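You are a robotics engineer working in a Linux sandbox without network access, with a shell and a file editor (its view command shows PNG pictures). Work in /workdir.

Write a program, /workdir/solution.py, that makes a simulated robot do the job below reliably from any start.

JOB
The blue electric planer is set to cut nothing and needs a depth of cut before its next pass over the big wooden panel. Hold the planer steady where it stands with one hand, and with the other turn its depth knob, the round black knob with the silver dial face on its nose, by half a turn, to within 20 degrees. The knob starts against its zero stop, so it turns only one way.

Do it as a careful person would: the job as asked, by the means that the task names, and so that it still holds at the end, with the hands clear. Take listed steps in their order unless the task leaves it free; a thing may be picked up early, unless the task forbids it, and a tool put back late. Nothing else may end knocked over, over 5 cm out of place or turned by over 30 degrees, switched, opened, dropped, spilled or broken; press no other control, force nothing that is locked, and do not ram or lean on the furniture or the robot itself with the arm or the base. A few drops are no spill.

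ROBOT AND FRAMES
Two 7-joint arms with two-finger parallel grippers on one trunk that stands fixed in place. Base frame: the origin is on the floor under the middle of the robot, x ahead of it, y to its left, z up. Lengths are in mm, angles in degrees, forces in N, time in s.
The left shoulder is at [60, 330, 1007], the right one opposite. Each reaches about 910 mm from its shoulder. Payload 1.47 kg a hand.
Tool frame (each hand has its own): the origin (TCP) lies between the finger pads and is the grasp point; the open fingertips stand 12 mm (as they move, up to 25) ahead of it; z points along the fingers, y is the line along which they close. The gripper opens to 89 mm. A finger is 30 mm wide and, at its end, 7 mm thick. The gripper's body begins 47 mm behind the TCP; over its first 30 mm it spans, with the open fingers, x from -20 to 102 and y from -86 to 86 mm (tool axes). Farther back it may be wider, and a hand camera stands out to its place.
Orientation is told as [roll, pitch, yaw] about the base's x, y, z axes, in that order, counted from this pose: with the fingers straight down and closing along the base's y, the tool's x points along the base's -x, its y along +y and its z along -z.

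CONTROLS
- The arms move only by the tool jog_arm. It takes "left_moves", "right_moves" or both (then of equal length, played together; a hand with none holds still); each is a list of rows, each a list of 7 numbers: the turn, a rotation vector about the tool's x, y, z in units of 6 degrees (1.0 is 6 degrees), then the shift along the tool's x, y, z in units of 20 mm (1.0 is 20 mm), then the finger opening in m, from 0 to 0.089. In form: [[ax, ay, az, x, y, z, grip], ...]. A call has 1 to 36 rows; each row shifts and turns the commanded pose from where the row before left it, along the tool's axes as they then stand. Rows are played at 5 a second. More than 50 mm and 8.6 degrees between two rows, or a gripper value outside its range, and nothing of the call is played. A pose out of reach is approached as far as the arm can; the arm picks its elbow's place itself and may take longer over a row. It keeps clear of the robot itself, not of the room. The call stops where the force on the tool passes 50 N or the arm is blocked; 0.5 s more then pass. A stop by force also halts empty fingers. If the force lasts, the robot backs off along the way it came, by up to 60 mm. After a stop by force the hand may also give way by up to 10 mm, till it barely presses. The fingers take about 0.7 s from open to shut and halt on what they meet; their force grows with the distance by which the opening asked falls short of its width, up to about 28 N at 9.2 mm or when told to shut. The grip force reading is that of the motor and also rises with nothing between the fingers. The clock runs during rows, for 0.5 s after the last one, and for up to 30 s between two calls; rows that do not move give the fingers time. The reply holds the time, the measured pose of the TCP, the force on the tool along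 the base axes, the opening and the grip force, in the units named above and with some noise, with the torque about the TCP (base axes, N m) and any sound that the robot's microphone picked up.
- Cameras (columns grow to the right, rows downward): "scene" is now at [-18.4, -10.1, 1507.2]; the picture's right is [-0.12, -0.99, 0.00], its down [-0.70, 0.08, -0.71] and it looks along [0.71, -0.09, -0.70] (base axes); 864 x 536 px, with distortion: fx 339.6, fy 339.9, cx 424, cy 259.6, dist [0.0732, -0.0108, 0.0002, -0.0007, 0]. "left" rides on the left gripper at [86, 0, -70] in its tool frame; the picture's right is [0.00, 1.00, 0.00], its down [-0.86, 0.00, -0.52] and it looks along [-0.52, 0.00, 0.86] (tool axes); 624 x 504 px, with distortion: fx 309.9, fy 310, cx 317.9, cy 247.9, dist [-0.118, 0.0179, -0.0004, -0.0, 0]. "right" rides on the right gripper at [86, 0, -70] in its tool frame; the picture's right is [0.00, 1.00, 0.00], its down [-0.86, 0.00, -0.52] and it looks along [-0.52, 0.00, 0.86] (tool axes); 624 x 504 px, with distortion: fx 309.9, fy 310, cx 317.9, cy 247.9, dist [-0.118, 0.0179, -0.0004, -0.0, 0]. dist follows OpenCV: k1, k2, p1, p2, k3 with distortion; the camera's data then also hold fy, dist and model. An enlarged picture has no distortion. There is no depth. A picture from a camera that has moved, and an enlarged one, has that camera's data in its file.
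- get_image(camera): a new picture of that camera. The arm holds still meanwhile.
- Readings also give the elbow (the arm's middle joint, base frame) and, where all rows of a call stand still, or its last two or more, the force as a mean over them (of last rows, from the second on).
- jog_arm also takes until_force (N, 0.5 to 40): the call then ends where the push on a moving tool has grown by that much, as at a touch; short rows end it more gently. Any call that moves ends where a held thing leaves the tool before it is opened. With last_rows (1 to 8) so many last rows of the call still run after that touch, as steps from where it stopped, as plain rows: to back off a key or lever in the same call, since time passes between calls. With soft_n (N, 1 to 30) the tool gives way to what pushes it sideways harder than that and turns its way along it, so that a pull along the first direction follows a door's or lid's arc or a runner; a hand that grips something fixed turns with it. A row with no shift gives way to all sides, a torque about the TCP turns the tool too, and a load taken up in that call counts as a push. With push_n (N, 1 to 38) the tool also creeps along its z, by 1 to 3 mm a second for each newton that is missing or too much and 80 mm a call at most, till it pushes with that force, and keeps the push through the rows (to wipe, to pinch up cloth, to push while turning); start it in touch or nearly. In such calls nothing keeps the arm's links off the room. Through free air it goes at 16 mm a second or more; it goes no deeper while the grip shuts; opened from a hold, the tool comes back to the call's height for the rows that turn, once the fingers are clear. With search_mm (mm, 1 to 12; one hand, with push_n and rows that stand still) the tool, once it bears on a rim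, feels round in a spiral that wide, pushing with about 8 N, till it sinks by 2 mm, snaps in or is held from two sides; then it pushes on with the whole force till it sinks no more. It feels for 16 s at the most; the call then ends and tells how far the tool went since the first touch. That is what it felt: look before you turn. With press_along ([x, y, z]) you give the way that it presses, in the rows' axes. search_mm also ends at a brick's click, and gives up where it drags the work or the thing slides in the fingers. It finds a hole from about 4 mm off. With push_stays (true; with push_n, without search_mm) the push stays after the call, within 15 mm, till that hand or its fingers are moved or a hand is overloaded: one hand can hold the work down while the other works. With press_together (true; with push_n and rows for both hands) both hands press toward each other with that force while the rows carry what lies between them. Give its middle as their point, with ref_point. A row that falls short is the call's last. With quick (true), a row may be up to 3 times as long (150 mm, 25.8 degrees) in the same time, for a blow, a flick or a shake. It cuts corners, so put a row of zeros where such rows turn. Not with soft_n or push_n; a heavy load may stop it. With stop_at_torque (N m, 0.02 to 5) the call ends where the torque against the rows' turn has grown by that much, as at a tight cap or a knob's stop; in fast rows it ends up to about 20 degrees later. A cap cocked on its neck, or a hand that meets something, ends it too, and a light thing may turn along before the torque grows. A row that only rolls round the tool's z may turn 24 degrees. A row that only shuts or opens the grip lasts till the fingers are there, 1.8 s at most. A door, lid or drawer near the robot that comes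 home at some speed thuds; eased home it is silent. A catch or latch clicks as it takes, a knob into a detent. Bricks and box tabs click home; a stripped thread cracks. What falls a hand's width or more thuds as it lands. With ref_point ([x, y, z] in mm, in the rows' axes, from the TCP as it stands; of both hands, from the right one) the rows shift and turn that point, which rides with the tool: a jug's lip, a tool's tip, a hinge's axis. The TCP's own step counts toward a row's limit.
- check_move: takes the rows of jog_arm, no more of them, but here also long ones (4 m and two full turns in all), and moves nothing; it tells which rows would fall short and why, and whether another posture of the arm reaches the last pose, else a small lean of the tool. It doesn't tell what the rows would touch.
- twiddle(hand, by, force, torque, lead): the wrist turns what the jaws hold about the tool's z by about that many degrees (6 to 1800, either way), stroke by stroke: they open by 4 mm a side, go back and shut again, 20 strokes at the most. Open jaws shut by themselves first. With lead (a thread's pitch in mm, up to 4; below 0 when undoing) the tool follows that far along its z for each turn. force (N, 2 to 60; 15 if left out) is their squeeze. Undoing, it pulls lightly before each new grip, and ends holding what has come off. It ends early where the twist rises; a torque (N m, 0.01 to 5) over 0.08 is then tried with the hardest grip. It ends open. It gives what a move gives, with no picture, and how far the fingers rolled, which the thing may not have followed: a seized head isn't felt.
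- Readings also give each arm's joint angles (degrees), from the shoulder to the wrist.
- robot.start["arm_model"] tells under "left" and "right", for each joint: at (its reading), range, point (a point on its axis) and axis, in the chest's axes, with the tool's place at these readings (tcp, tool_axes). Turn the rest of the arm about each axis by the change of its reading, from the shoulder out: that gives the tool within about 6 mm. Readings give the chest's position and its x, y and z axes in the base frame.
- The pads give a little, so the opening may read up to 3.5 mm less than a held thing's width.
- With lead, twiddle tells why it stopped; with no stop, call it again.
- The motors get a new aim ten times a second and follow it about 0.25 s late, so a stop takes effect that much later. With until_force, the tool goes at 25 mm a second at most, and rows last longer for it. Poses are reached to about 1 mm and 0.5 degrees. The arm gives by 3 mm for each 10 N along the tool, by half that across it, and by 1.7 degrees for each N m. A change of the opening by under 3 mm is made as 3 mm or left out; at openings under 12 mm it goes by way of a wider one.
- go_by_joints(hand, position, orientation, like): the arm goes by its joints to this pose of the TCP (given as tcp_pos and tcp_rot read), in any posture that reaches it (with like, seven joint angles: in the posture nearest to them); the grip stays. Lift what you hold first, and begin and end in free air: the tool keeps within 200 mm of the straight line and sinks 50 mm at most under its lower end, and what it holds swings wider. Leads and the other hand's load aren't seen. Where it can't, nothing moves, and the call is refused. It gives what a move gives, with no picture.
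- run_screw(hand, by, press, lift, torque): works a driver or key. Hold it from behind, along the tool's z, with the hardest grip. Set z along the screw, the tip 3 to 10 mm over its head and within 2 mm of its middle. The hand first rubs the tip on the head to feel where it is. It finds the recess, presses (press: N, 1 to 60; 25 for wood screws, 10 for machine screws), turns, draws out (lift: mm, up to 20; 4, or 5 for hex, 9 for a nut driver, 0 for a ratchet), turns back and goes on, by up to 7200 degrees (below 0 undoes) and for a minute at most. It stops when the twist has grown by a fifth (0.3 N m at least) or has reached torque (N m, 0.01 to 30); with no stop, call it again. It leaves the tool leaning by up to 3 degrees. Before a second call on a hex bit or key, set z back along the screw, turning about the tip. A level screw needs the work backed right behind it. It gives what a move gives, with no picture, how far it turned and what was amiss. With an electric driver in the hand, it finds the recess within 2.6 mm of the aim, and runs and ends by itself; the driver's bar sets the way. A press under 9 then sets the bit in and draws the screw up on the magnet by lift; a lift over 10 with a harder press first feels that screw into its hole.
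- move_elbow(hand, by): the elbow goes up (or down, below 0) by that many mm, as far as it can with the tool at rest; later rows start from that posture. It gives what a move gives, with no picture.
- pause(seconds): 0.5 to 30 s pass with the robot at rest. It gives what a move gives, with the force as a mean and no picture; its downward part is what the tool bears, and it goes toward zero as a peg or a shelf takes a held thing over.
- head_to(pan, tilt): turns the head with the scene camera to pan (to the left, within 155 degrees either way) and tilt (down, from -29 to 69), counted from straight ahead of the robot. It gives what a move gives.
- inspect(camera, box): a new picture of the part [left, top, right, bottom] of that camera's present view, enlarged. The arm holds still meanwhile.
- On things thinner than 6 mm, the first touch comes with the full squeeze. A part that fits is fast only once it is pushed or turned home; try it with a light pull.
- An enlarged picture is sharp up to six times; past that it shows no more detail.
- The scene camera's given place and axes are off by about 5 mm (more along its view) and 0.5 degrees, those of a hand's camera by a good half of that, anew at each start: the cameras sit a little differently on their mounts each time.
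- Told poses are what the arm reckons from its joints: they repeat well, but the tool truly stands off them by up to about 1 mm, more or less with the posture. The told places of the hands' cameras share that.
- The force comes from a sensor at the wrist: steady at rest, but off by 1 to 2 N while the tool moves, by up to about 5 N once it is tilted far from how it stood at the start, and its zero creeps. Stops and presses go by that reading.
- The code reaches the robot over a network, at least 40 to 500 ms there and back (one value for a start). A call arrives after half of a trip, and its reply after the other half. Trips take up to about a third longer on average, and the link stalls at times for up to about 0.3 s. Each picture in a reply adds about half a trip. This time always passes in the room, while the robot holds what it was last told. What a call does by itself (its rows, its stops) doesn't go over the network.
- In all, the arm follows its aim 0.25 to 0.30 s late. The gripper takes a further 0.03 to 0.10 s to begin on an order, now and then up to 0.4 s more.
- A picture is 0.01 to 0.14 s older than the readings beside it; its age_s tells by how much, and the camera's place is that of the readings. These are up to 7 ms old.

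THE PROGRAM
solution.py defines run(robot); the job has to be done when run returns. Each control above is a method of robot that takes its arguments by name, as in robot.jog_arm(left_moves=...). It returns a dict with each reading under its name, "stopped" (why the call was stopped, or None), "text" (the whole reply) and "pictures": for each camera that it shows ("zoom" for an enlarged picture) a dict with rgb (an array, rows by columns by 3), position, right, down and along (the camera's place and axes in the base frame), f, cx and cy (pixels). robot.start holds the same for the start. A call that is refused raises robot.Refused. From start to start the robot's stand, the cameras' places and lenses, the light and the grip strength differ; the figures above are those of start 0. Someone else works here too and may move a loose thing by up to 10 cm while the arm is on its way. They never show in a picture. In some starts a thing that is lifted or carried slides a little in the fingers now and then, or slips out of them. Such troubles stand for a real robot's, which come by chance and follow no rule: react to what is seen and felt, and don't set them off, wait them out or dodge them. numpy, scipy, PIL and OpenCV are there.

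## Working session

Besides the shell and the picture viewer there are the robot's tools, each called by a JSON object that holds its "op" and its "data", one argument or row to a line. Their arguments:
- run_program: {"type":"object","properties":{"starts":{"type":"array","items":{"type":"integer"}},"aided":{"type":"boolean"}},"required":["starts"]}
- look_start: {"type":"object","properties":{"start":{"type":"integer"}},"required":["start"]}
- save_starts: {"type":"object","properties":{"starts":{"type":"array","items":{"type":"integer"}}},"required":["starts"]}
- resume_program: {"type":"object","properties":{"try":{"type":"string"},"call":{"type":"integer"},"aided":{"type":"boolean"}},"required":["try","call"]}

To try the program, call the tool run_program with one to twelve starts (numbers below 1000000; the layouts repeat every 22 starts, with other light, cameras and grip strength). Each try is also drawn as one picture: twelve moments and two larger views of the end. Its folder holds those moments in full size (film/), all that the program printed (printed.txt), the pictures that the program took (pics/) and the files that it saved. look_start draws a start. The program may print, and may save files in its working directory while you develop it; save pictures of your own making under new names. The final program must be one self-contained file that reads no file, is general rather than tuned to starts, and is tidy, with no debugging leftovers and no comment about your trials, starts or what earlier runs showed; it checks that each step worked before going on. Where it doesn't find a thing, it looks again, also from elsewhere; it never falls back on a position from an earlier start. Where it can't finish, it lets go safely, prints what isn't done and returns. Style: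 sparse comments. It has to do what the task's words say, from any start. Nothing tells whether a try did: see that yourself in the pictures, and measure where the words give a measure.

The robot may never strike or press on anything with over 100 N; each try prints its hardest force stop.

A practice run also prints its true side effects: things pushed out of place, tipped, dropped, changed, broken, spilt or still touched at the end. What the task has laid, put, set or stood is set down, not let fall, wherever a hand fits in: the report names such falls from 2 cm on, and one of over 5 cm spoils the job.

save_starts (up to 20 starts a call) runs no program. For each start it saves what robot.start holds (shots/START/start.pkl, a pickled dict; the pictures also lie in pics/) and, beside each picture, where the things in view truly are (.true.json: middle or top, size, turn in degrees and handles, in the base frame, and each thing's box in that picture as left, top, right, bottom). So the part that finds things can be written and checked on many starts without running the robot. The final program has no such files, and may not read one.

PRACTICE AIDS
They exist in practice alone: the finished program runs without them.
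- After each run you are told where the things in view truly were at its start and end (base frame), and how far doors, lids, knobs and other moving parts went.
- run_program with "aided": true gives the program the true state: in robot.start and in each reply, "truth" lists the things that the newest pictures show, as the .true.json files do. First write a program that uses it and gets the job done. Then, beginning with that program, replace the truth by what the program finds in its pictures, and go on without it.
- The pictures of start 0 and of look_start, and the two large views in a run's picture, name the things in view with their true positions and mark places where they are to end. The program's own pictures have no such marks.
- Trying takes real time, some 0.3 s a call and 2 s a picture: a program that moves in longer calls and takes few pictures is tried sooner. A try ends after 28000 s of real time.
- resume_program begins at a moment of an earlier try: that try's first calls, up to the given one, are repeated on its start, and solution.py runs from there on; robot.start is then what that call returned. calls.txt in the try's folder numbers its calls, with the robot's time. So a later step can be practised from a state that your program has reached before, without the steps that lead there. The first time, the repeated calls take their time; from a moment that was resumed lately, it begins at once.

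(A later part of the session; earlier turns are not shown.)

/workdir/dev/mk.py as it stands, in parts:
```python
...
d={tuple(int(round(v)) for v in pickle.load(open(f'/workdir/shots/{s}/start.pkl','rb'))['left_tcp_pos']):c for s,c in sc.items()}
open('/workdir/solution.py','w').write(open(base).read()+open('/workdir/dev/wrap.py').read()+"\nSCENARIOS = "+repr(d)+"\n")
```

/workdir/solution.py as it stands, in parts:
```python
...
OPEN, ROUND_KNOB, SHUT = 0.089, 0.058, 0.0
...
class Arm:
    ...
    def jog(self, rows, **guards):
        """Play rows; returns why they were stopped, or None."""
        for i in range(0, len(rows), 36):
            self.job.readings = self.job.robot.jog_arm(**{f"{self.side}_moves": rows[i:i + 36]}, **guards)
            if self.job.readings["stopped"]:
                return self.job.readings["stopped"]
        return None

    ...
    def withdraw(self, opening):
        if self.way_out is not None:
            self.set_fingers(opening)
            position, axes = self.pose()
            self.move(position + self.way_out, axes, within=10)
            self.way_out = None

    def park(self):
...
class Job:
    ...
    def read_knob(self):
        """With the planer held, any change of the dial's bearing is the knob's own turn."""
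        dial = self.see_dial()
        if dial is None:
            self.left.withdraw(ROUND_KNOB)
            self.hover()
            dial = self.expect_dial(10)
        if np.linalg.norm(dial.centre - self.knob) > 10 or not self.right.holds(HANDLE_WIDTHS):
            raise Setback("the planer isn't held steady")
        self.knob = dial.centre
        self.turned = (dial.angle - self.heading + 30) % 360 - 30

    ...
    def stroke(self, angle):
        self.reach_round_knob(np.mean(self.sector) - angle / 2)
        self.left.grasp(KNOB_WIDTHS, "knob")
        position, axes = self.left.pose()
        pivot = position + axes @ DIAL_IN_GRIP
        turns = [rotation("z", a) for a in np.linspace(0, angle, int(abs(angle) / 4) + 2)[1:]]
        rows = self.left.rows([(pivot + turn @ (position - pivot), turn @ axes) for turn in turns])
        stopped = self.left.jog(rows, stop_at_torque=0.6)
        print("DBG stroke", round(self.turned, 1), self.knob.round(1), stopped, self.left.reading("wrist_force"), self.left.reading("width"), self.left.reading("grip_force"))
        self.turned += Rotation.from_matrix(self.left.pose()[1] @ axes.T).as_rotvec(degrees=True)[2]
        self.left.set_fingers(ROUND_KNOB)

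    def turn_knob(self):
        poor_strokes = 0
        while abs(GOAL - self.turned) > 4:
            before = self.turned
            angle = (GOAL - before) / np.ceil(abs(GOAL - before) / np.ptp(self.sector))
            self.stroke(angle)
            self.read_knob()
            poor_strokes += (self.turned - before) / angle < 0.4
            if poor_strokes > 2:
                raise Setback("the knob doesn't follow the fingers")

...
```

```bash
cd /workdir; python3 - <<'E'
s=open('dev/good_v3.py').read()
s="".join(l for l in s.splitlines(True) if "DBG" not in l)
def rep(a,b):
    global s
    assert s.count(a)==1,a
    s=s.replace(a,b)
rep("        stopped = self.left.jog(rows, stop_at_torque=0.6)\n","        self.left.jog(rows, stop_at_torque=0.6)\n")
rep("poor_strokes += (self.turned - before) / angle < 0.4","poor_strokes += abs((self.turned - before) / angle - 1) > 0.6")
rep("""        self.left.withdraw(ROUND_KNOB)
        self.right.withdraw(OPEN)
        self.right.park()
""","""        try:
            self.left.withdraw(ROUND_KNOB)
        finally:
            self.right.withdraw(OPEN)
        self.right.park()
""")
open('solution.py','w').write(s)
E
cp solution.py dev/final_v4.py; diff dev/good_v3.py solution.py; python3 -m pyflakes solution.py 2>&1 | head; python3 -c "import solution"; awk 'length>120' solution.py; grep -n '#' solution.py; grep -n -i 'open(\|truth\|pickle\|json' solution.py; rm -rf __pycache__
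```

```text
260d259
<             if self.side == "right" or size >= 4: print("DBG grasp", self.side, force.round(1), self.reading("width"), self.reading("ft_torque"), self.reading("joint angles").round())
283d281
<             print("DBG refused")
330d327
<                 print("DBG found", camera, dial.centre.round(1), dial.angle)
414d410
<         print("DBG calib", self.tilt, np.array(self.sector), (self.knob + fit[:3]).round(1), fit[3:].round(1), len(seen), np.abs(np.array(design) @ fit - seen).max().round(1), angles)
476,477c472
<         stopped = self.left.jog(rows, stop_at_torque=0.6)
<         print("DBG stroke", round(self.turned, 1), self.knob.round(1), stopped, self.left.reading("wrist_force"), self.left.reading("width"), self.left.reading("grip_force"))
---
>         self.left.jog(rows, stop_at_torque=0.6)
488c483
<             poor_strokes += (self.turned - before) / angle < 0.4
---
>             poor_strokes += abs((self.turned - before) / angle - 1) > 0.6
493,494c488,491
<         self.left.withdraw(ROUND_KNOB)
<         self.right.withdraw(OPEN)
---
>         try:
>             self.left.withdraw(ROUND_KNOB)
>         finally:
>             self.right.withdraw(OPEN)
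python3.13: No module named pyflakes
13:GOAL = 180.0  # degrees, counter-clockwise from above: the dial's numbers rise clockwise
15:# The planer's shape (mm, degrees). The plain part of the handle lies well behind trigger and lock-on button.
20:FREE_SECTOR = 60  # the fingers clear the handle's post this far to either side of the nose
23:DIAL_IN_VIEW = np.array([-78.0, 0.0, 112.0])  # tool frame: ahead of the fingers, mid-picture
28:# Out of the head camera's way, with each wrist wound so that it has room for the turns to come.
182:        self.way_out = None  # set while the fingers are down at the planer
277:        if position[0] > goal[0] + 100:  # a move by joints may dip, so leave the bench on a straight line
291:        self.camera_error = np.zeros(3)  # of the left camera, in its tool frame
292:        self.knob = None  # centre of the dial face
293:        self.heading = None  # bearing from the planer's nose to its tail
295:        self.tilt, self.sector = None, None  # the left hand's lean and its range of bearings
```

{"op": "run_program", "data": {
  "starts": [5000,5001,5002,5003,5004,5005,5006,5007,5008,5009,5010,5011]
}}

```text
start 5000: the program ran to its end; ended at 122 s after 84 calls; force stops 0; side effects: none; picture: runs/017_start5000/film.png
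truly, at the start (base frame, mm): electric planer middle [748.0, -96.0, 849.0], turned -90.0 degrees; planer depth knob middle [729.0, 33.0, 854.0], turned to 0.0 degrees (shut 0.0, open 300.0)
truly, at the end (base frame, mm): electric planer middle [748.0, -97.0, 849.0], turned -91.0 degrees; planer depth knob middle [732.0, 33.0, 854.0], turned to 181.1 degrees (shut 0.0, open 300.0)
truly, parts that move: planer depth knob turns from 0 (shut) to 300 (open) degrees: 0 at the start, 0 to 181.1 on the way, 181.1 at the end; planer lock-on button slides from 0 (shut) to 4 (open) mm: -0 at the start, -0 to -0 on the way, -0 at the end; planer trigger slides from 0 (shut) to 7 (open) mm: -0 at the start, -0 to -0 on the way, -0 at the end; planer front shoe slides from 0 (shut) to 2 (open) mm: 0 at the start, 0 to 1.2 on the way, 1.2 at the end; planer drum turns from 0 (shut) to 360 (open) degrees: -0.1 at the start, -0.1 to -0.1 on the way, -0.1 at the end
Done: the depth knob is turned by 180 degrees and the hands are clear.

start 5001: the program ran to its end; ended at 155 s after 83 calls; force stops 0; side effects: none; picture: runs/017_start5001/film.png
truly, at the start (base frame, mm): electric planer middle [798.0, -96.0, 849.0], turned -90.0 degrees; planer depth knob middle [779.0, 33.0, 854.0], turned to 0.0 degrees (shut 0.0, open 300.0)
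truly, at the end (base frame, mm): electric planer middle [799.0, -97.0, 849.0], turned -91.0 degrees; planer depth knob middle [781.0, 32.0, 854.0], turned to 181.1 degrees (shut 0.0, open 300.0)
truly, parts that move: planer depth knob turns from 0 (shut) to 300 (open) degrees: 0 at the start, 0 to 181.1 on the way, 181.1 at the end; planer lock-on button slides from 0 (shut) to 4 (open) mm: -0 at the start, -0 to -0 on the way, -0 at the end; planer trigger slides from 0 (shut) to 7 (open) mm: -0 at the start, -0 to -0 on the way, -0 at the end; planer front shoe slides from 0 (shut) to 2 (open) mm: 0 at the start, 0 to 1.2 on the way, 1.2 at the end; planer drum turns from 0 (shut) to 360 (open) degrees: -0.1 at the start, -0.1 to -0.1 on the way, -0.1 at the end
Done: the depth knob is turned by 180 degrees and the hands are clear.

start 5002: the program ran to its end; ended at 128 s after 84 calls; force stops 0; side effects: none; picture: runs/017_start5002/film.png
truly, at the start (base frame, mm): electric planer middle [798.0, -46.0, 849.0], turned -90.0 degrees; planer depth knob middle [779.0, 83.0, 854.0], turned to 0.0 degrees (shut 0.0, open 300.0)
truly, at the end (base frame, mm): electric planer middle [798.0, -48.0, 849.0], turned -91.0 degrees; planer depth knob middle [782.0, 82.0, 854.0], turned to 181.2 degrees (shut 0.0, open 300.0)
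truly, parts that move: planer depth knob turns from 0 (shut) to 300 (open) degrees: 0 at the start, 0 to 181.3 on the way, 181.2 at the end; planer lock-on button slides from 0 (shut) to 4 (open) mm: -0 at the start, -0 to -0 on the way, -0 at the end; planer trigger slides from 0 (shut) to 7 (open) mm: -0 at the start, -0 to -0 on the way, -0 at the end; planer front shoe slides from 0 (shut) to 2 (open) mm: 0 at the start, 0 to 1.2 on the way, 1.2 at the end; planer drum turns from 0 (shut) to 360 (open) degrees: -0.1 at the start, -0.1 to -0.1 on the way, -0.1 at the end
Done: the depth knob is turned by 180 degrees and the hands are clear.

start 5003: the program ran to its end; ended at 139 s after 88 calls; force stops 0; side effects: none; picture: runs/017_start5003/film.png
truly, at the start (base frame, mm): electric planer middle [748.0, -46.0, 849.0], turned -90.0 degrees; planer depth knob middle [729.0, 83.0, 854.0], turned to 0.0 degrees (shut 0.0, open 300.0); planer lock-on button middle [711.0, -10.0, 905.0], slid to -0.0 (shut 0.0, open 4.0); planer trigger middle [729.0, -32.0, 892.0], slid to -0.0 (shut 0.0, open 7.0)
truly, at the end (base frame, mm): electric planer middle [748.0, -48.0, 849.0], turned -90.0 degrees; planer depth knob middle [730.0, 82.0, 854.0], turned to 180.3 degrees (shut 0.0, open 300.0)
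truly, parts that move: planer depth knob turns from 0 (shut) to 300 (open) degrees: 0 at the start, 0 to 180.4 on the way, 180.3 at the end; planer lock-on button slides from 0 (shut) to 4 (open) mm: -0 at the start, -0 to -0 on the way, -0 at the end; planer trigger slides from 0 (shut) to 7 (open) mm: -0 at the start, -0 to -0 on the way, -0 at the end; planer front shoe slides from 0 (shut) to 2 (open) mm: 0 at the start, 0 to 1.2 on the way, 1.2 at the end; planer drum turns from 0 (shut) to 360 (open) degrees: -0.1 at the start, -0.1 to -0.1 on the way, -0.1 at the end
Done: the depth knob is turned by 180 degrees and the hands are clear.

start 5004: the program ran to its end; ended at 136 s after 83 calls; force stops 0; side effects: none; picture: runs/017_start5004/film.png
truly, at the start (base frame, mm): electric planer middle [798.0, 4.0, 849.0], turned -90.0 degrees; planer depth knob middle [779.0, 133.0, 854.0], turned to 0.0 degrees (shut 0.0, open 300.0)
truly, at the end (base frame, mm): electric planer middle [798.0, 3.0, 849.0], turned -91.0 degrees; planer depth knob middle [783.0, 133.0, 854.0], turned to 182.3 degrees (shut 0.0, open 300.0)
truly, parts that move: planer depth knob turns from 0 (shut) to 300 (open) degrees: 0 at the start, 0 to 182.3 on the way, 182.3 at the end; planer lock-on button slides from 0 (shut) to 4 (open) mm: -0 at the start, -0 to -0 on the way, -0 at the end; planer trigger slides from 0 (shut) to 7 (open) mm: -0 at the start, -0 to -0 on the way, -0 at the end; planer front shoe slides from 0 (shut) to 2 (open) mm: 0 at the start, 0 to 1.2 on the way, 1.2 at the end; planer drum turns from 0 (shut) to 360 (open) degrees: -0.1 at the start, -0.1 to -0.1 on the way, -0.1 at the end
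Done: the depth knob is turned by 181 degrees and the hands are clear.

start 5005: the program ran to its end; ended at 133 s after 84 calls; force stops 0; side effects: none; picture: runs/017_start5005/film.png
truly, at the start (base frame, mm): electric planer middle [748.0, -96.0, 849.0], turned -90.0 degrees; planer depth knob middle [729.0, 33.0, 854.0], turned to 0.0 degrees (shut 0.0, open 300.0)
truly, at the end (base frame, mm): electric planer middle [746.0, -97.0, 849.0], turned -90.0 degrees; planer depth knob middle [728.0, 32.0, 854.0], turned to 179.9 degrees (shut 0.0, open 300.0)
truly, parts that move: planer depth knob turns from 0 (shut) to 300 (open) degrees: 0 at the start, 0 to 179.9 on the way, 179.9 at the end; planer lock-on button slides from 0 (shut) to 4 (open) mm: -0 at the start, -0 to -0 on the way, -0 at the end; planer trigger slides from 0 (shut) to 7 (open) mm: -0 at the start, -0 to -0 on the way, -0 at the end; planer front shoe slides from 0 (shut) to 2 (open) mm: 0 at the start, 0 to 1.2 on the way, 1.2 at the end; planer drum turns from 0 (shut) to 360 (open) degrees: -0.1 at the start, -0.1 to -0.1 on the way, -0.1 at the end
Done: the depth knob is turned by 180 degrees and the hands are clear.

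start 5006: the program ran to its end; ended at 124 s after 84 calls; force stops 0; side effects: none; picture: runs/017_start5006/film.png
truly, at the start (base frame, mm): electric planer middle [798.0, -96.0, 849.0], turned -90.0 degrees; planer depth knob middle [779.0, 33.0, 854.0], turned to 0.0 degrees (shut 0.0, open 300.0)
truly, at the end (base frame, mm): electric planer middle [797.0, -97.0, 849.0], turned -89.0 degrees; planer depth knob middle [777.0, 32.0, 854.0], turned to 178.9 degrees (shut 0.0, open 300.0)
truly, parts that move: planer depth knob turns from 0 (shut) to 300 (open) degrees: 0 at the start, 0 to 178.9 on the way, 178.9 at the end; planer lock-on button slides from 0 (shut) to 4 (open) mm: -0 at the start, -0 to -0 on the way, -0 at the end; planer trigger slides from 0 (shut) to 7 (open) mm: -0 at the start, -0 to -0 on the way, -0 at the end; planer front shoe slides from 0 (shut) to 2 (open) mm: 0 at the start, 0 to 1.2 on the way, 1.2 at the end; planer drum turns from 0 (shut) to 360 (open) degrees: -0.1 at the start, -0.1 to -0.1 on the way, -0.1 at the end
Done: the depth knob is turned by 180 degrees and the hands are clear.

start 5007: the program ran to its end; ended at 123 s after 83 calls; force stops 0; side effects: none; picture: runs/017_start5007/film.png
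truly, at the start (base frame, mm): electric planer middle [798.0, -46.0, 849.0], turned -90.0 degrees; planer depth knob middle [779.0, 83.0, 854.0], turned to 0.0 degrees (shut 0.0, open 300.0)
truly, at the end (base frame, mm): electric planer middle [799.0, -48.0, 849.0], turned -90.0 degrees; planer depth knob middle [780.0, 82.0, 854.0], turned to 181.1 degrees (shut 0.0, open 300.0)
truly, parts that move: planer depth knob turns from 0 (shut) to 300 (open) degrees: 0 at the start, 0 to 181.1 on the way, 181.1 at the end; planer lock-on button slides from 0 (shut) to 4 (open) mm: -0 at the start, -0 to -0 on the way, -0 at the end; planer trigger slides from 0 (shut) to 7 (open) mm: -0 at the start, -0 to -0 on the way, -0 at the end; planer front shoe slides from 0 (shut) to 2 (open) mm: 0 at the start, 0 to 1.2 on the way, 1.2 at the end; planer drum turns from 0 (shut) to 360 (open) degrees: -0.1 at the start, -0.1 to -0.1 on the way, -0.1 at the end
Done: the depth knob is turned by 181 degrees and the hands are clear.

start 5008: the program ran to its end; ended at 137 s after 86 calls; force stops 0; side effects: none; picture: runs/017_start5008/film.png
truly, at the start (base frame, mm): electric planer middle [748.0, -46.0, 849.0], turned -90.0 degrees; planer depth knob middle [729.0, 83.0, 854.0], turned to 0.0 degrees (shut 0.0, open 300.0); planer lock-on button middle [711.0, -10.0, 905.0], slid to -0.0 (shut 0.0, open 4.0); planer trigger middle [729.0, -32.0, 892.0], slid to -0.0 (shut 0.0, open 7.0)
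truly, at the end (base frame, mm): electric planer middle [747.0, -47.0, 849.0], turned -90.0 degrees; planer depth knob middle [728.0, 82.0, 854.0], turned to 179.6 degrees (shut 0.0, open 300.0)
truly, parts that move: planer depth knob turns from 0 (shut) to 300 (open) degrees: 0 at the start, 0 to 179.6 on the way, 179.6 at the end; planer lock-on button slides from 0 (shut) to 4 (open) mm: -0 at the start, -0 to -0 on the way, -0 at the end; planer trigger slides from 0 (shut) to 7 (open) mm: -0 at the start, -0 to -0 on the way, -0 at the end; planer front shoe slides from 0 (shut) to 2 (open) mm: 0 at the start, 0 to 1.2 on the way, 1.2 at the end; planer drum turns from 0 (shut) to 360 (open) degrees: -0.1 at the start, -0.1 to -0.1 on the way, -0.1 at the end
Done: the depth knob is turned by 180 degrees and the hands are clear.

start 5009: the program ran to its end; ended at 144 s after 85 calls; force stops 0; side effects: none; picture: runs/017_start5009/film.png
truly, at the start (base frame, mm): electric planer middle [798.0, 4.0, 849.0], turned -90.0 degrees; planer depth knob middle [779.0, 133.0, 854.0], turned to 0.0 degrees (shut 0.0, open 300.0)
truly, at the end (base frame, mm): electric planer middle [799.0, 3.0, 849.0], turned -90.0 degrees; planer depth knob middle [780.0, 132.0, 854.0], turned to 179.7 degrees (shut 0.0, open 300.0)
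truly, parts that move: planer depth knob turns from 0 (shut) to 300 (open) degrees: 0 at the start, 0 to 179.7 on the way, 179.7 at the end; planer lock-on button slides from 0 (shut) to 4 (open) mm: -0 at the start, -0 to -0 on the way, -0 at the end; planer trigger slides from 0 (shut) to 7 (open) mm: -0 at the start, -0 to -0 on the way, -0 at the end; planer front shoe slides from 0 (shut) to 2 (open) mm: 0 at the start, 0 to 1.2 on the way, 1.2 at the end; planer drum turns from 0 (shut) to 360 (open) degrees: -0.1 at the start, -0.1 to -0.1 on the way, -0.1 at the end
Done: the depth knob is turned by 180 degrees and the hands are clear.

start 5010: the program ran to its end; ended at 156 s after 83 calls; force stops 0; side effects: none; picture: runs/017_start5010/film.png
truly, at the start (base frame, mm): electric planer middle [748.0, -96.0, 849.0], turned -90.0 degrees; planer depth knob middle [729.0, 33.0, 854.0], turned to 0.0 degrees (shut 0.0, open 300.0)
truly, at the end (base frame, mm): electric planer middle [747.0, -98.0, 849.0], turned -90.0 degrees; planer depth knob middle [729.0, 32.0, 854.0], turned to 180.3 degrees (shut 0.0, open 300.0)
truly, parts that move: planer depth knob turns from 0 (shut) to 300 (open) degrees: 0 at the start, 0 to 180.3 on the way, 180.3 at the end; planer lock-on button slides from 0 (shut) to 4 (open) mm: -0 at the start, -0 to -0 on the way, -0 at the end; planer trigger slides from 0 (shut) to 7 (open) mm: -0 at the start, -0 to -0 on the way, -0 at the end; planer front shoe slides from 0 (shut) to 2 (open) mm: 0 at the start, 0 to 1.2 on the way, 1.2 at the end; planer drum turns from 0 (shut) to 360 (open) degrees: -0.1 at the start, -0.1 to -0.1 on the way, -0.1 at the end
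Done: the depth knob is turned by 180 degrees and the hands are clear.

start 5011: the program ran to its end; ended at 130 s after 83 calls; force stops 0; side effects: none; picture: runs/017_start5011/film.png
truly, at the start (base frame, mm): electric planer middle [798.0, -96.0, 849.0], turned -90.0 degrees; planer depth knob middle [779.0, 33.0, 854.0], turned to 0.0 degrees (shut 0.0, open 300.0)
truly, at the end (base frame, mm): electric planer middle [798.0, -98.0, 849.0], turned -90.0 degrees; planer depth knob middle [780.0, 32.0, 854.0], turned to 180.3 degrees (shut 0.0, open 300.0)
truly, parts that move: planer depth knob turns from 0 (shut) to 300 (open) degrees: 0 at the start, 0 to 180.3 on the way, 180.3 at the end; planer lock-on button slides from 0 (shut) to 4 (open) mm: -0 at the start, -0 to -0 on the way, -0 at the end; planer trigger slides from 0 (shut) to 7 (open) mm: -0 at the start, -0 to -0 on the way, -0 at the end; planer front shoe slides from 0 (shut) to 2 (open) mm: 0 at the start, 0 to 1.2 on the way, 1.2 at the end; planer drum turns from 0 (shut) to 360 (open) degrees: -0.1 at the start, -0.1 to -0.1 on the way, -0.1 at the end
Done: the depth knob is turned by 180 degrees and the hands are clear.
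```

View /workdir/runs/017_start5004/film.png

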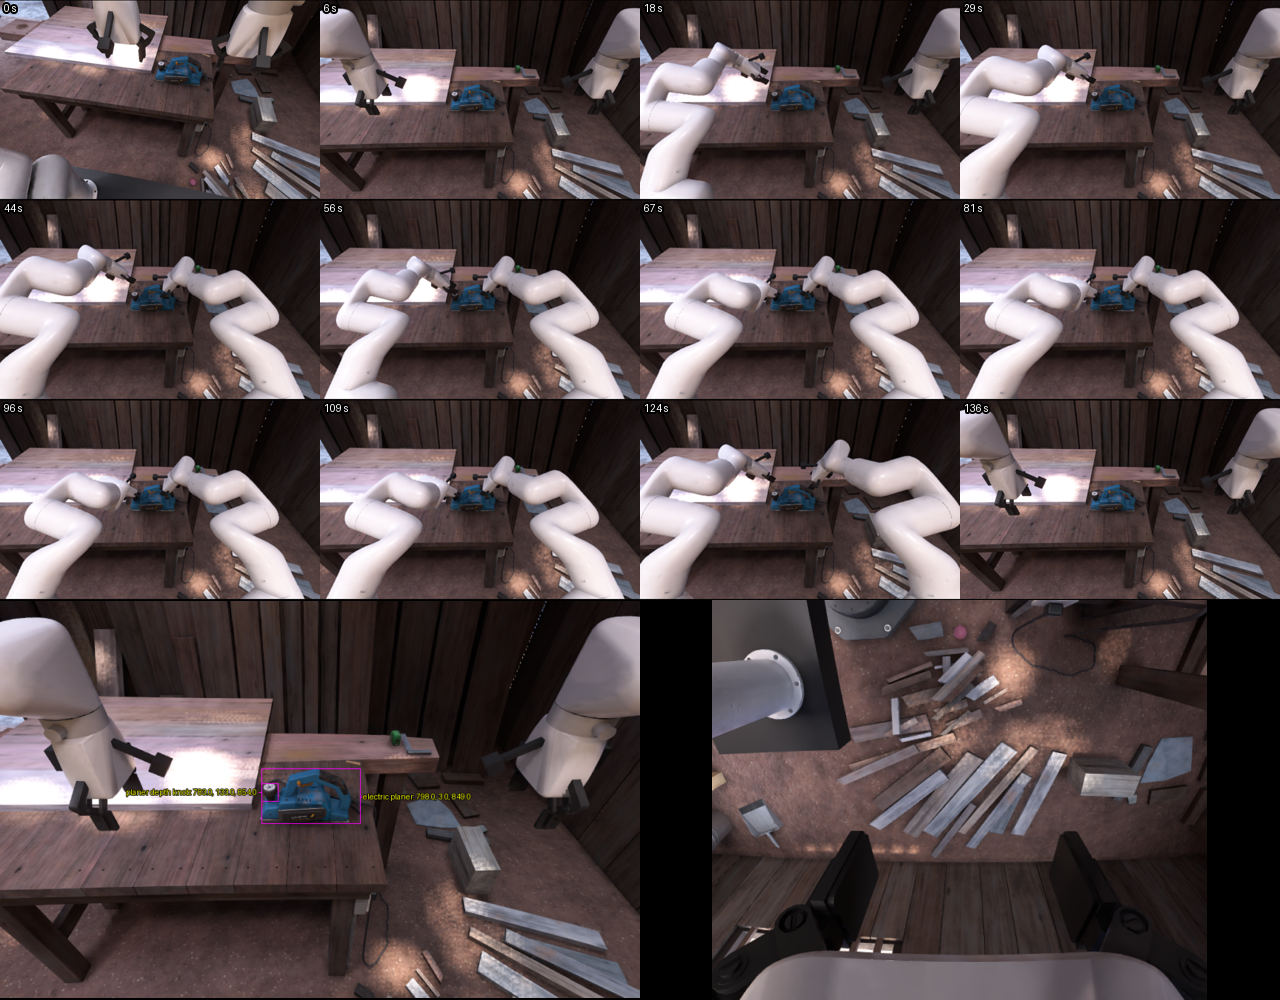

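```bash
cd /workdir; ls runs/017_start5004/pics | grep png | tail -6; cmp solution.py runs/017_start5004/solution.py && echo same
```

```text
078_left.png
079_zoom.png
088_left.png
089_zoom.png
094_left.png
095_zoom.png
same
```

{"op": "run_program", "data": {
  "starts": [31337,48611,77023,120458,233719,350004,467281,590937,641122,778345,864210,999331]
}}

```text
start 31337: the program ran to its end; ended at 132 s after 88 calls; force stops 0; side effects: none; picture: runs/018_start31337/film.png
truly, at the start (base frame, mm): electric planer middle [748.0, -46.0, 849.0], turned -90.0 degrees; planer depth knob middle [729.0, 83.0, 854.0], turned to 0.0 degrees (shut 0.0, open 300.0)
truly, at the end (base frame, mm): electric planer middle [745.0, -47.0, 849.0], turned -90.0 degrees; planer depth knob middle [727.0, 82.0, 854.0], turned to 179.5 degrees (shut 0.0, open 300.0)
truly, parts that move: planer depth knob turns from 0 (shut) to 300 (open) degrees: 0 at the start, 0 to 179.5 on the way, 179.5 at the end; planer lock-on button slides from 0 (shut) to 4 (open) mm: -0 at the start, -0 to -0 on the way, -0 at the end; planer trigger slides from 0 (shut) to 7 (open) mm: -0 at the start, -0 to -0 on the way, -0 at the end; planer front shoe slides from 0 (shut) to 2 (open) mm: 0 at the start, 0 to 1.2 on the way, 1.2 at the end; planer drum turns from 0 (shut) to 360 (open) degrees: -0.1 at the start, -0.1 to -0.1 on the way, -0.1 at the end
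Done: the depth knob is turned by 180 degrees and the hands are clear.

start 48611: the program ran to its end; ended at 130 s after 86 calls; force stops 0; side effects: none; picture: runs/018_start48611/film.png
truly, at the start (base frame, mm): electric planer middle [798.0, -46.0, 849.0], turned -90.0 degrees; planer depth knob middle [779.0, 83.0, 854.0], turned to 0.0 degrees (shut 0.0, open 300.0)
truly, at the end (base frame, mm): electric planer middle [799.0, -48.0, 849.0], turned -90.0 degrees; planer depth knob middle [781.0, 81.0, 854.0], turned to 181.7 degrees (shut 0.0, open 300.0)
truly, parts that move: planer depth knob turns from 0 (shut) to 300 (open) degrees: 0 at the start, 0 to 181.7 on the way, 181.7 at the end; planer lock-on button slides from 0 (shut) to 4 (open) mm: -0 at the start, -0 to -0 on the way, -0 at the end; planer trigger slides from 0 (shut) to 7 (open) mm: -0 at the start, -0 to -0 on the way, -0 at the end; planer front shoe slides from 0 (shut) to 2 (open) mm: 0 at the start, 0 to 1.2 on the way, 1.2 at the end; planer drum turns from 0 (shut) to 360 (open) degrees: -0.1 at the start, -0.1 to -0.1 on the way, -0.1 at the end
Done: the depth knob is turned by 182 degrees and the hands are clear.

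start 77023: the program ran to its end; ended at 133 s after 83 calls; force stops 0; side effects: none; picture: runs/018_start77023/film.png
truly, at the start (base frame, mm): electric planer middle [748.0, -96.0, 849.0], turned -90.0 degrees; planer depth knob middle [729.0, 33.0, 854.0], turned to 0.0 degrees (shut 0.0, open 300.0); planer lock-on button middle [711.0, -60.0, 905.0], slid to -0.0 (shut 0.0, open 4.0); planer trigger middle [729.0, -82.0, 892.0], slid to -0.0 (shut 0.0, open 7.0)
truly, at the end (base frame, mm): electric planer middle [748.0, -97.0, 849.0], turned -90.0 degrees; planer depth knob middle [729.0, 32.0, 854.0], turned to 180.1 degrees (shut 0.0, open 300.0)
truly, parts that move: planer depth knob turns from 0 (shut) to 300 (open) degrees: 0 at the start, 0 to 180.1 on the way, 180.1 at the end; planer lock-on button slides from 0 (shut) to 4 (open) mm: -0 at the start, -0 to -0 on the way, -0 at the end; planer trigger slides from 0 (shut) to 7 (open) mm: -0 at the start, -0 to -0 on the way, -0 at the end; planer front shoe slides from 0 (shut) to 2 (open) mm: 0 at the start, 0 to 1.2 on the way, 1.2 at the end; planer drum turns from 0 (shut) to 360 (open) degrees: -0.1 at the start, -0.1 to -0.1 on the way, -0.1 at the end
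Done: the depth knob is turned by 180 degrees and the hands are clear.

start 120458: the program ran to its end; ended at 148 s after 83 calls; force stops 0; side effects: none; picture: runs/018_start120458/film.png
truly, at the start (base frame, mm): electric planer middle [798.0, -46.0, 849.0], turned -90.0 degrees; planer depth knob middle [779.0, 83.0, 854.0], turned to 0.0 degrees (shut 0.0, open 300.0)
truly, at the end (base frame, mm): electric planer middle [799.0, -47.0, 849.0], turned -90.0 degrees; planer depth knob middle [781.0, 82.0, 854.0], turned to 180.4 degrees (shut 0.0, open 300.0)
truly, parts that move: planer depth knob turns from 0 (shut) to 300 (open) degrees: 0 at the start, 0 to 180.4 on the way, 180.4 at the end; planer lock-on button slides from 0 (shut) to 4 (open) mm: -0 at the start, -0 to -0 on the way, -0 at the end; planer trigger slides from 0 (shut) to 7 (open) mm: -0 at the start, -0 to -0 on the way, -0 at the end; planer front shoe slides from 0 (shut) to 2 (open) mm: 0 at the start, 0 to 1.2 on the way, 1.2 at the end; planer drum turns from 0 (shut) to 360 (open) degrees: -0.1 at the start, -0.1 to -0.1 on the way, -0.1 at the end
Done: the depth knob is turned by 180 degrees and the hands are clear.

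start 233719: the program ran to its end; ended at 139 s after 85 calls; force stops 0; side effects: none; picture: runs/018_start233719/film.png
truly, at the start (base frame, mm): electric planer middle [798.0, -46.0, 849.0], turned -90.0 degrees; planer depth knob middle [779.0, 83.0, 854.0], turned to 0.0 degrees (shut 0.0, open 300.0)
truly, at the end (base frame, mm): electric planer middle [799.0, -47.0, 849.0], turned -91.0 degrees; planer depth knob middle [782.0, 82.0, 854.0], turned to 180.3 degrees (shut 0.0, open 300.0)
truly, parts that move: planer depth knob turns from 0 (shut) to 300 (open) degrees: 0 at the start, 0 to 180.4 on the way, 180.3 at the end; planer lock-on button slides from 0 (shut) to 4 (open) mm: -0 at the start, -0 to -0 on the way, -0 at the end; planer trigger slides from 0 (shut) to 7 (open) mm: -0 at the start, -0 to -0 on the way, -0 at the end; planer front shoe slides from 0 (shut) to 2 (open) mm: 0 at the start, 0 to 1.2 on the way, 1.2 at the end; planer drum turns from 0 (shut) to 360 (open) degrees: -0.1 at the start, -0.1 to -0.1 on the way, -0.1 at the end
Done: the depth knob is turned by 180 degrees and the hands are clear.

start 350004: the program ran to its end; ended at 136 s after 83 calls; force stops 0; side effects: none; picture: runs/018_start350004/film.png
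truly, at the start (base frame, mm): electric planer middle [748.0, -96.0, 849.0], turned -90.0 degrees; planer depth knob middle [729.0, 33.0, 854.0], turned to 0.0 degrees (shut 0.0, open 300.0)
truly, at the end (base frame, mm): electric planer middle [747.0, -97.0, 849.0], turned -90.0 degrees; planer depth knob middle [729.0, 32.0, 854.0], turned to 179.3 degrees (shut 0.0, open 300.0)
truly, parts that move: planer depth knob turns from 0 (shut) to 300 (open) degrees: 0 at the start, 0 to 179.3 on the way, 179.3 at the end; planer lock-on button slides from 0 (shut) to 4 (open) mm: -0 at the start, -0 to -0 on the way, -0 at the end; planer trigger slides from 0 (shut) to 7 (open) mm: -0 at the start, -0 to -0 on the way, -0 at the end; planer front shoe slides from 0 (shut) to 2 (open) mm: 0 at the start, 0 to 1.2 on the way, 1.2 at the end; planer drum turns from 0 (shut) to 360 (open) degrees: -0.1 at the start, -0.1 to -0.1 on the way, -0.1 at the end
Done: the depth knob is turned by 180 degrees and the hands are clear.

start 467281: the program ran to its end; ended at 124 s after 83 calls; force stops 0; side effects: none; picture: runs/018_start467281/film.png
truly, at the start (base frame, mm): electric planer middle [748.0, -96.0, 849.0], turned -90.0 degrees; planer depth knob middle [729.0, 33.0, 854.0], turned to 0.0 degrees (shut 0.0, open 300.0)
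truly, at the end (base frame, mm): electric planer middle [748.0, -97.0, 849.0], turned -90.0 degrees; planer depth knob middle [729.0, 32.0, 854.0], turned to 180.4 degrees (shut 0.0, open 300.0)
truly, parts that move: planer depth knob turns from 0 (shut) to 300 (open) degrees: 0 at the start, 0 to 180.4 on the way, 180.4 at the end; planer lock-on button slides from 0 (shut) to 4 (open) mm: -0 at the start, -0 to -0 on the way, -0 at the end; planer trigger slides from 0 (shut) to 7 (open) mm: -0 at the start, -0 to -0 on the way, -0 at the end; planer front shoe slides from 0 (shut) to 2 (open) mm: 0 at the start, 0 to 1.2 on the way, 1.2 at the end; planer drum turns from 0 (shut) to 360 (open) degrees: -0.1 at the start, -0.1 to -0.1 on the way, -0.1 at the end
Done: the depth knob is turned by 180 degrees and the hands are clear.

start 590937: the program ran to its end; ended at 142 s after 85 calls; force stops 0; side effects: none; picture: runs/018_start590937/film.png
truly, at the start (base frame, mm): electric planer middle [798.0, -96.0, 849.0], turned -90.0 degrees; planer depth knob middle [779.0, 33.0, 854.0], turned to 0.0 degrees (shut 0.0, open 300.0)
truly, at the end (base frame, mm): electric planer middle [799.0, -97.0, 849.0], turned -91.0 degrees; planer depth knob middle [782.0, 32.0, 854.0], turned to 182.6 degrees (shut 0.0, open 300.0)
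truly, parts that move: planer depth knob turns from 0 (shut) to 300 (open) degrees: 0 at the start, 0 to 182.6 on the way, 182.6 at the end; planer lock-on button slides from 0 (shut) to 4 (open) mm: -0 at the start, -0 to -0 on the way, -0 at the end; planer trigger slides from 0 (shut) to 7 (open) mm: -0 at the start, -0 to -0 on the way, -0 at the end; planer front shoe slides from 0 (shut) to 2 (open) mm: 0 at the start, 0 to 1.2 on the way, 1.2 at the end; planer drum turns from 0 (shut) to 360 (open) degrees: -0.1 at the start, -0.1 to -0.1 on the way, -0.1 at the end
Done: the depth knob is turned by 182 degrees and the hands are clear.

start 641122: the program ran to its end; ended at 127 s after 83 calls; force stops 0; side effects: none; picture: runs/018_start641122/film.png
truly, at the start (base frame, mm): electric planer middle [748.0, -96.0, 849.0], turned -90.0 degrees; planer depth knob middle [729.0, 33.0, 854.0], turned to 0.0 degrees (shut 0.0, open 300.0); planer lock-on button middle [711.0, -60.0, 905.0], slid to -0.0 (shut 0.0, open 4.0)
truly, at the end (base frame, mm): electric planer middle [747.0, -98.0, 849.0], turned -90.0 degrees; planer depth knob middle [728.0, 31.0, 854.0], turned to 179.7 degrees (shut 0.0, open 300.0)
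truly, parts that move: planer depth knob turns from 0 (shut) to 300 (open) degrees: 0 at the start, 0 to 179.7 on the way, 179.7 at the end; planer lock-on button slides from 0 (shut) to 4 (open) mm: -0 at the start, -0 to -0 on the way, -0 at the end; planer trigger slides from 0 (shut) to 7 (open) mm: -0 at the start, -0 to -0 on the way, -0 at the end; planer front shoe slides from 0 (shut) to 2 (open) mm: 0 at the start, 0 to 1.2 on the way, 1.2 at the end; planer drum turns from 0 (shut) to 360 (open) degrees: -0.1 at the start, -0.1 to -0.1 on the way, -0.1 at the end
Done: the depth knob is turned by 180 degrees and the hands are clear.

start 778345: the program ran to its end; ended at 135 s after 83 calls; force stops 0; side effects: none; picture: runs/018_start778345/film.png
truly, at the start (base frame, mm): electric planer middle [798.0, -96.0, 849.0], turned -90.0 degrees; planer depth knob middle [779.0, 33.0, 854.0], turned to 0.0 degrees (shut 0.0, open 300.0)
truly, at the end (base frame, mm): electric planer middle [799.0, -97.0, 849.0], turned -90.0 degrees; planer depth knob middle [780.0, 32.0, 854.0], turned to 180.4 degrees (shut 0.0, open 300.0)
truly, parts that move: planer depth knob turns from 0 (shut) to 300 (open) degrees: 0 at the start, 0 to 180.4 on the way, 180.4 at the end; planer lock-on button slides from 0 (shut) to 4 (open) mm: -0 at the start, -0 to -0 on the way, -0 at the end; planer trigger slides from 0 (shut) to 7 (open) mm: -0 at the start, -0 to -0 on the way, -0 at the end; planer front shoe slides from 0 (shut) to 2 (open) mm: 0 at the start, 0 to 1.2 on the way, 1.2 at the end; planer drum turns from 0 (shut) to 360 (open) degrees: -0.1 at the start, -0.1 to -0.1 on the way, -0.1 at the end
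Done: the depth knob is turned by 180 degrees and the hands are clear.

start 864210: the program ran to its end; ended at 151 s after 83 calls; force stops 0; side effects: none; picture: runs/018_start864210/film.png
truly, at the start (base frame, mm): electric planer middle [748.0, -96.0, 849.0], turned -90.0 degrees; planer depth knob middle [729.0, 33.0, 854.0], turned to 0.0 degrees (shut 0.0, open 300.0); planer lock-on button middle [711.0, -60.0, 905.0], slid to -0.0 (shut 0.0, open 4.0)
truly, at the end (base frame, mm): electric planer middle [749.0, -97.0, 849.0], turned -90.0 degrees; planer depth knob middle [730.0, 32.0, 854.0], turned to 180.1 degrees (shut 0.0, open 300.0)
truly, parts that move: planer depth knob turns from 0 (shut) to 300 (open) degrees: 0 at the start, 0 to 180.1 on the way, 180.1 at the end; planer lock-on button slides from 0 (shut) to 4 (open) mm: -0 at the start, -0 to -0 on the way, -0 at the end; planer trigger slides from 0 (shut) to 7 (open) mm: -0 at the start, -0 to -0 on the way, -0 at the end; planer front shoe slides from 0 (shut) to 2 (open) mm: 0 at the start, 0 to 1.2 on the way, 1.2 at the end; planer drum turns from 0 (shut) to 360 (open) degrees: -0.1 at the start, -0.1 to -0.1 on the way, -0.1 at the end
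Done: the depth knob is turned by 180 degrees and the hands are clear.

start 999331: the program ran to its end; ended at 146 s after 84 calls; force stops 0; side effects: none; picture: runs/018_start999331/film.png
truly, at the start (base frame, mm): electric planer middle [798.0, -46.0, 849.0], turned -90.0 degrees; planer depth knob middle [779.0, 83.0, 854.0], turned to 0.0 degrees (shut 0.0, open 300.0)
truly, at the end (base frame, mm): electric planer middle [796.0, -48.0, 849.0], turned -90.0 degrees; planer depth knob middle [778.0, 82.0, 854.0], turned to 179.3 degrees (shut 0.0, open 300.0)
truly, parts that move: planer depth knob turns from 0 (shut) to 300 (open) degrees: 0 at the start, 0 to 179.3 on the way, 179.3 at the end; planer lock-on button slides from 0 (shut) to 4 (open) mm: -0 at the start, -0 to -0 on the way, -0 at the end; planer trigger slides from 0 (shut) to 7 (open) mm: -0 at the start, -0 to -0 on the way, -0 at the end; planer front shoe slides from 0 (shut) to 2 (open) mm: 0 at the start, 0 to 1.2 on the way, 1.2 at the end; planer drum turns from 0 (shut) to 360 (open) degrees: -0.1 at the start, -0.1 to -0.1 on the way, -0.1 at the end
Done: the depth knob is turned by 179 degrees and the hands are clear.
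```

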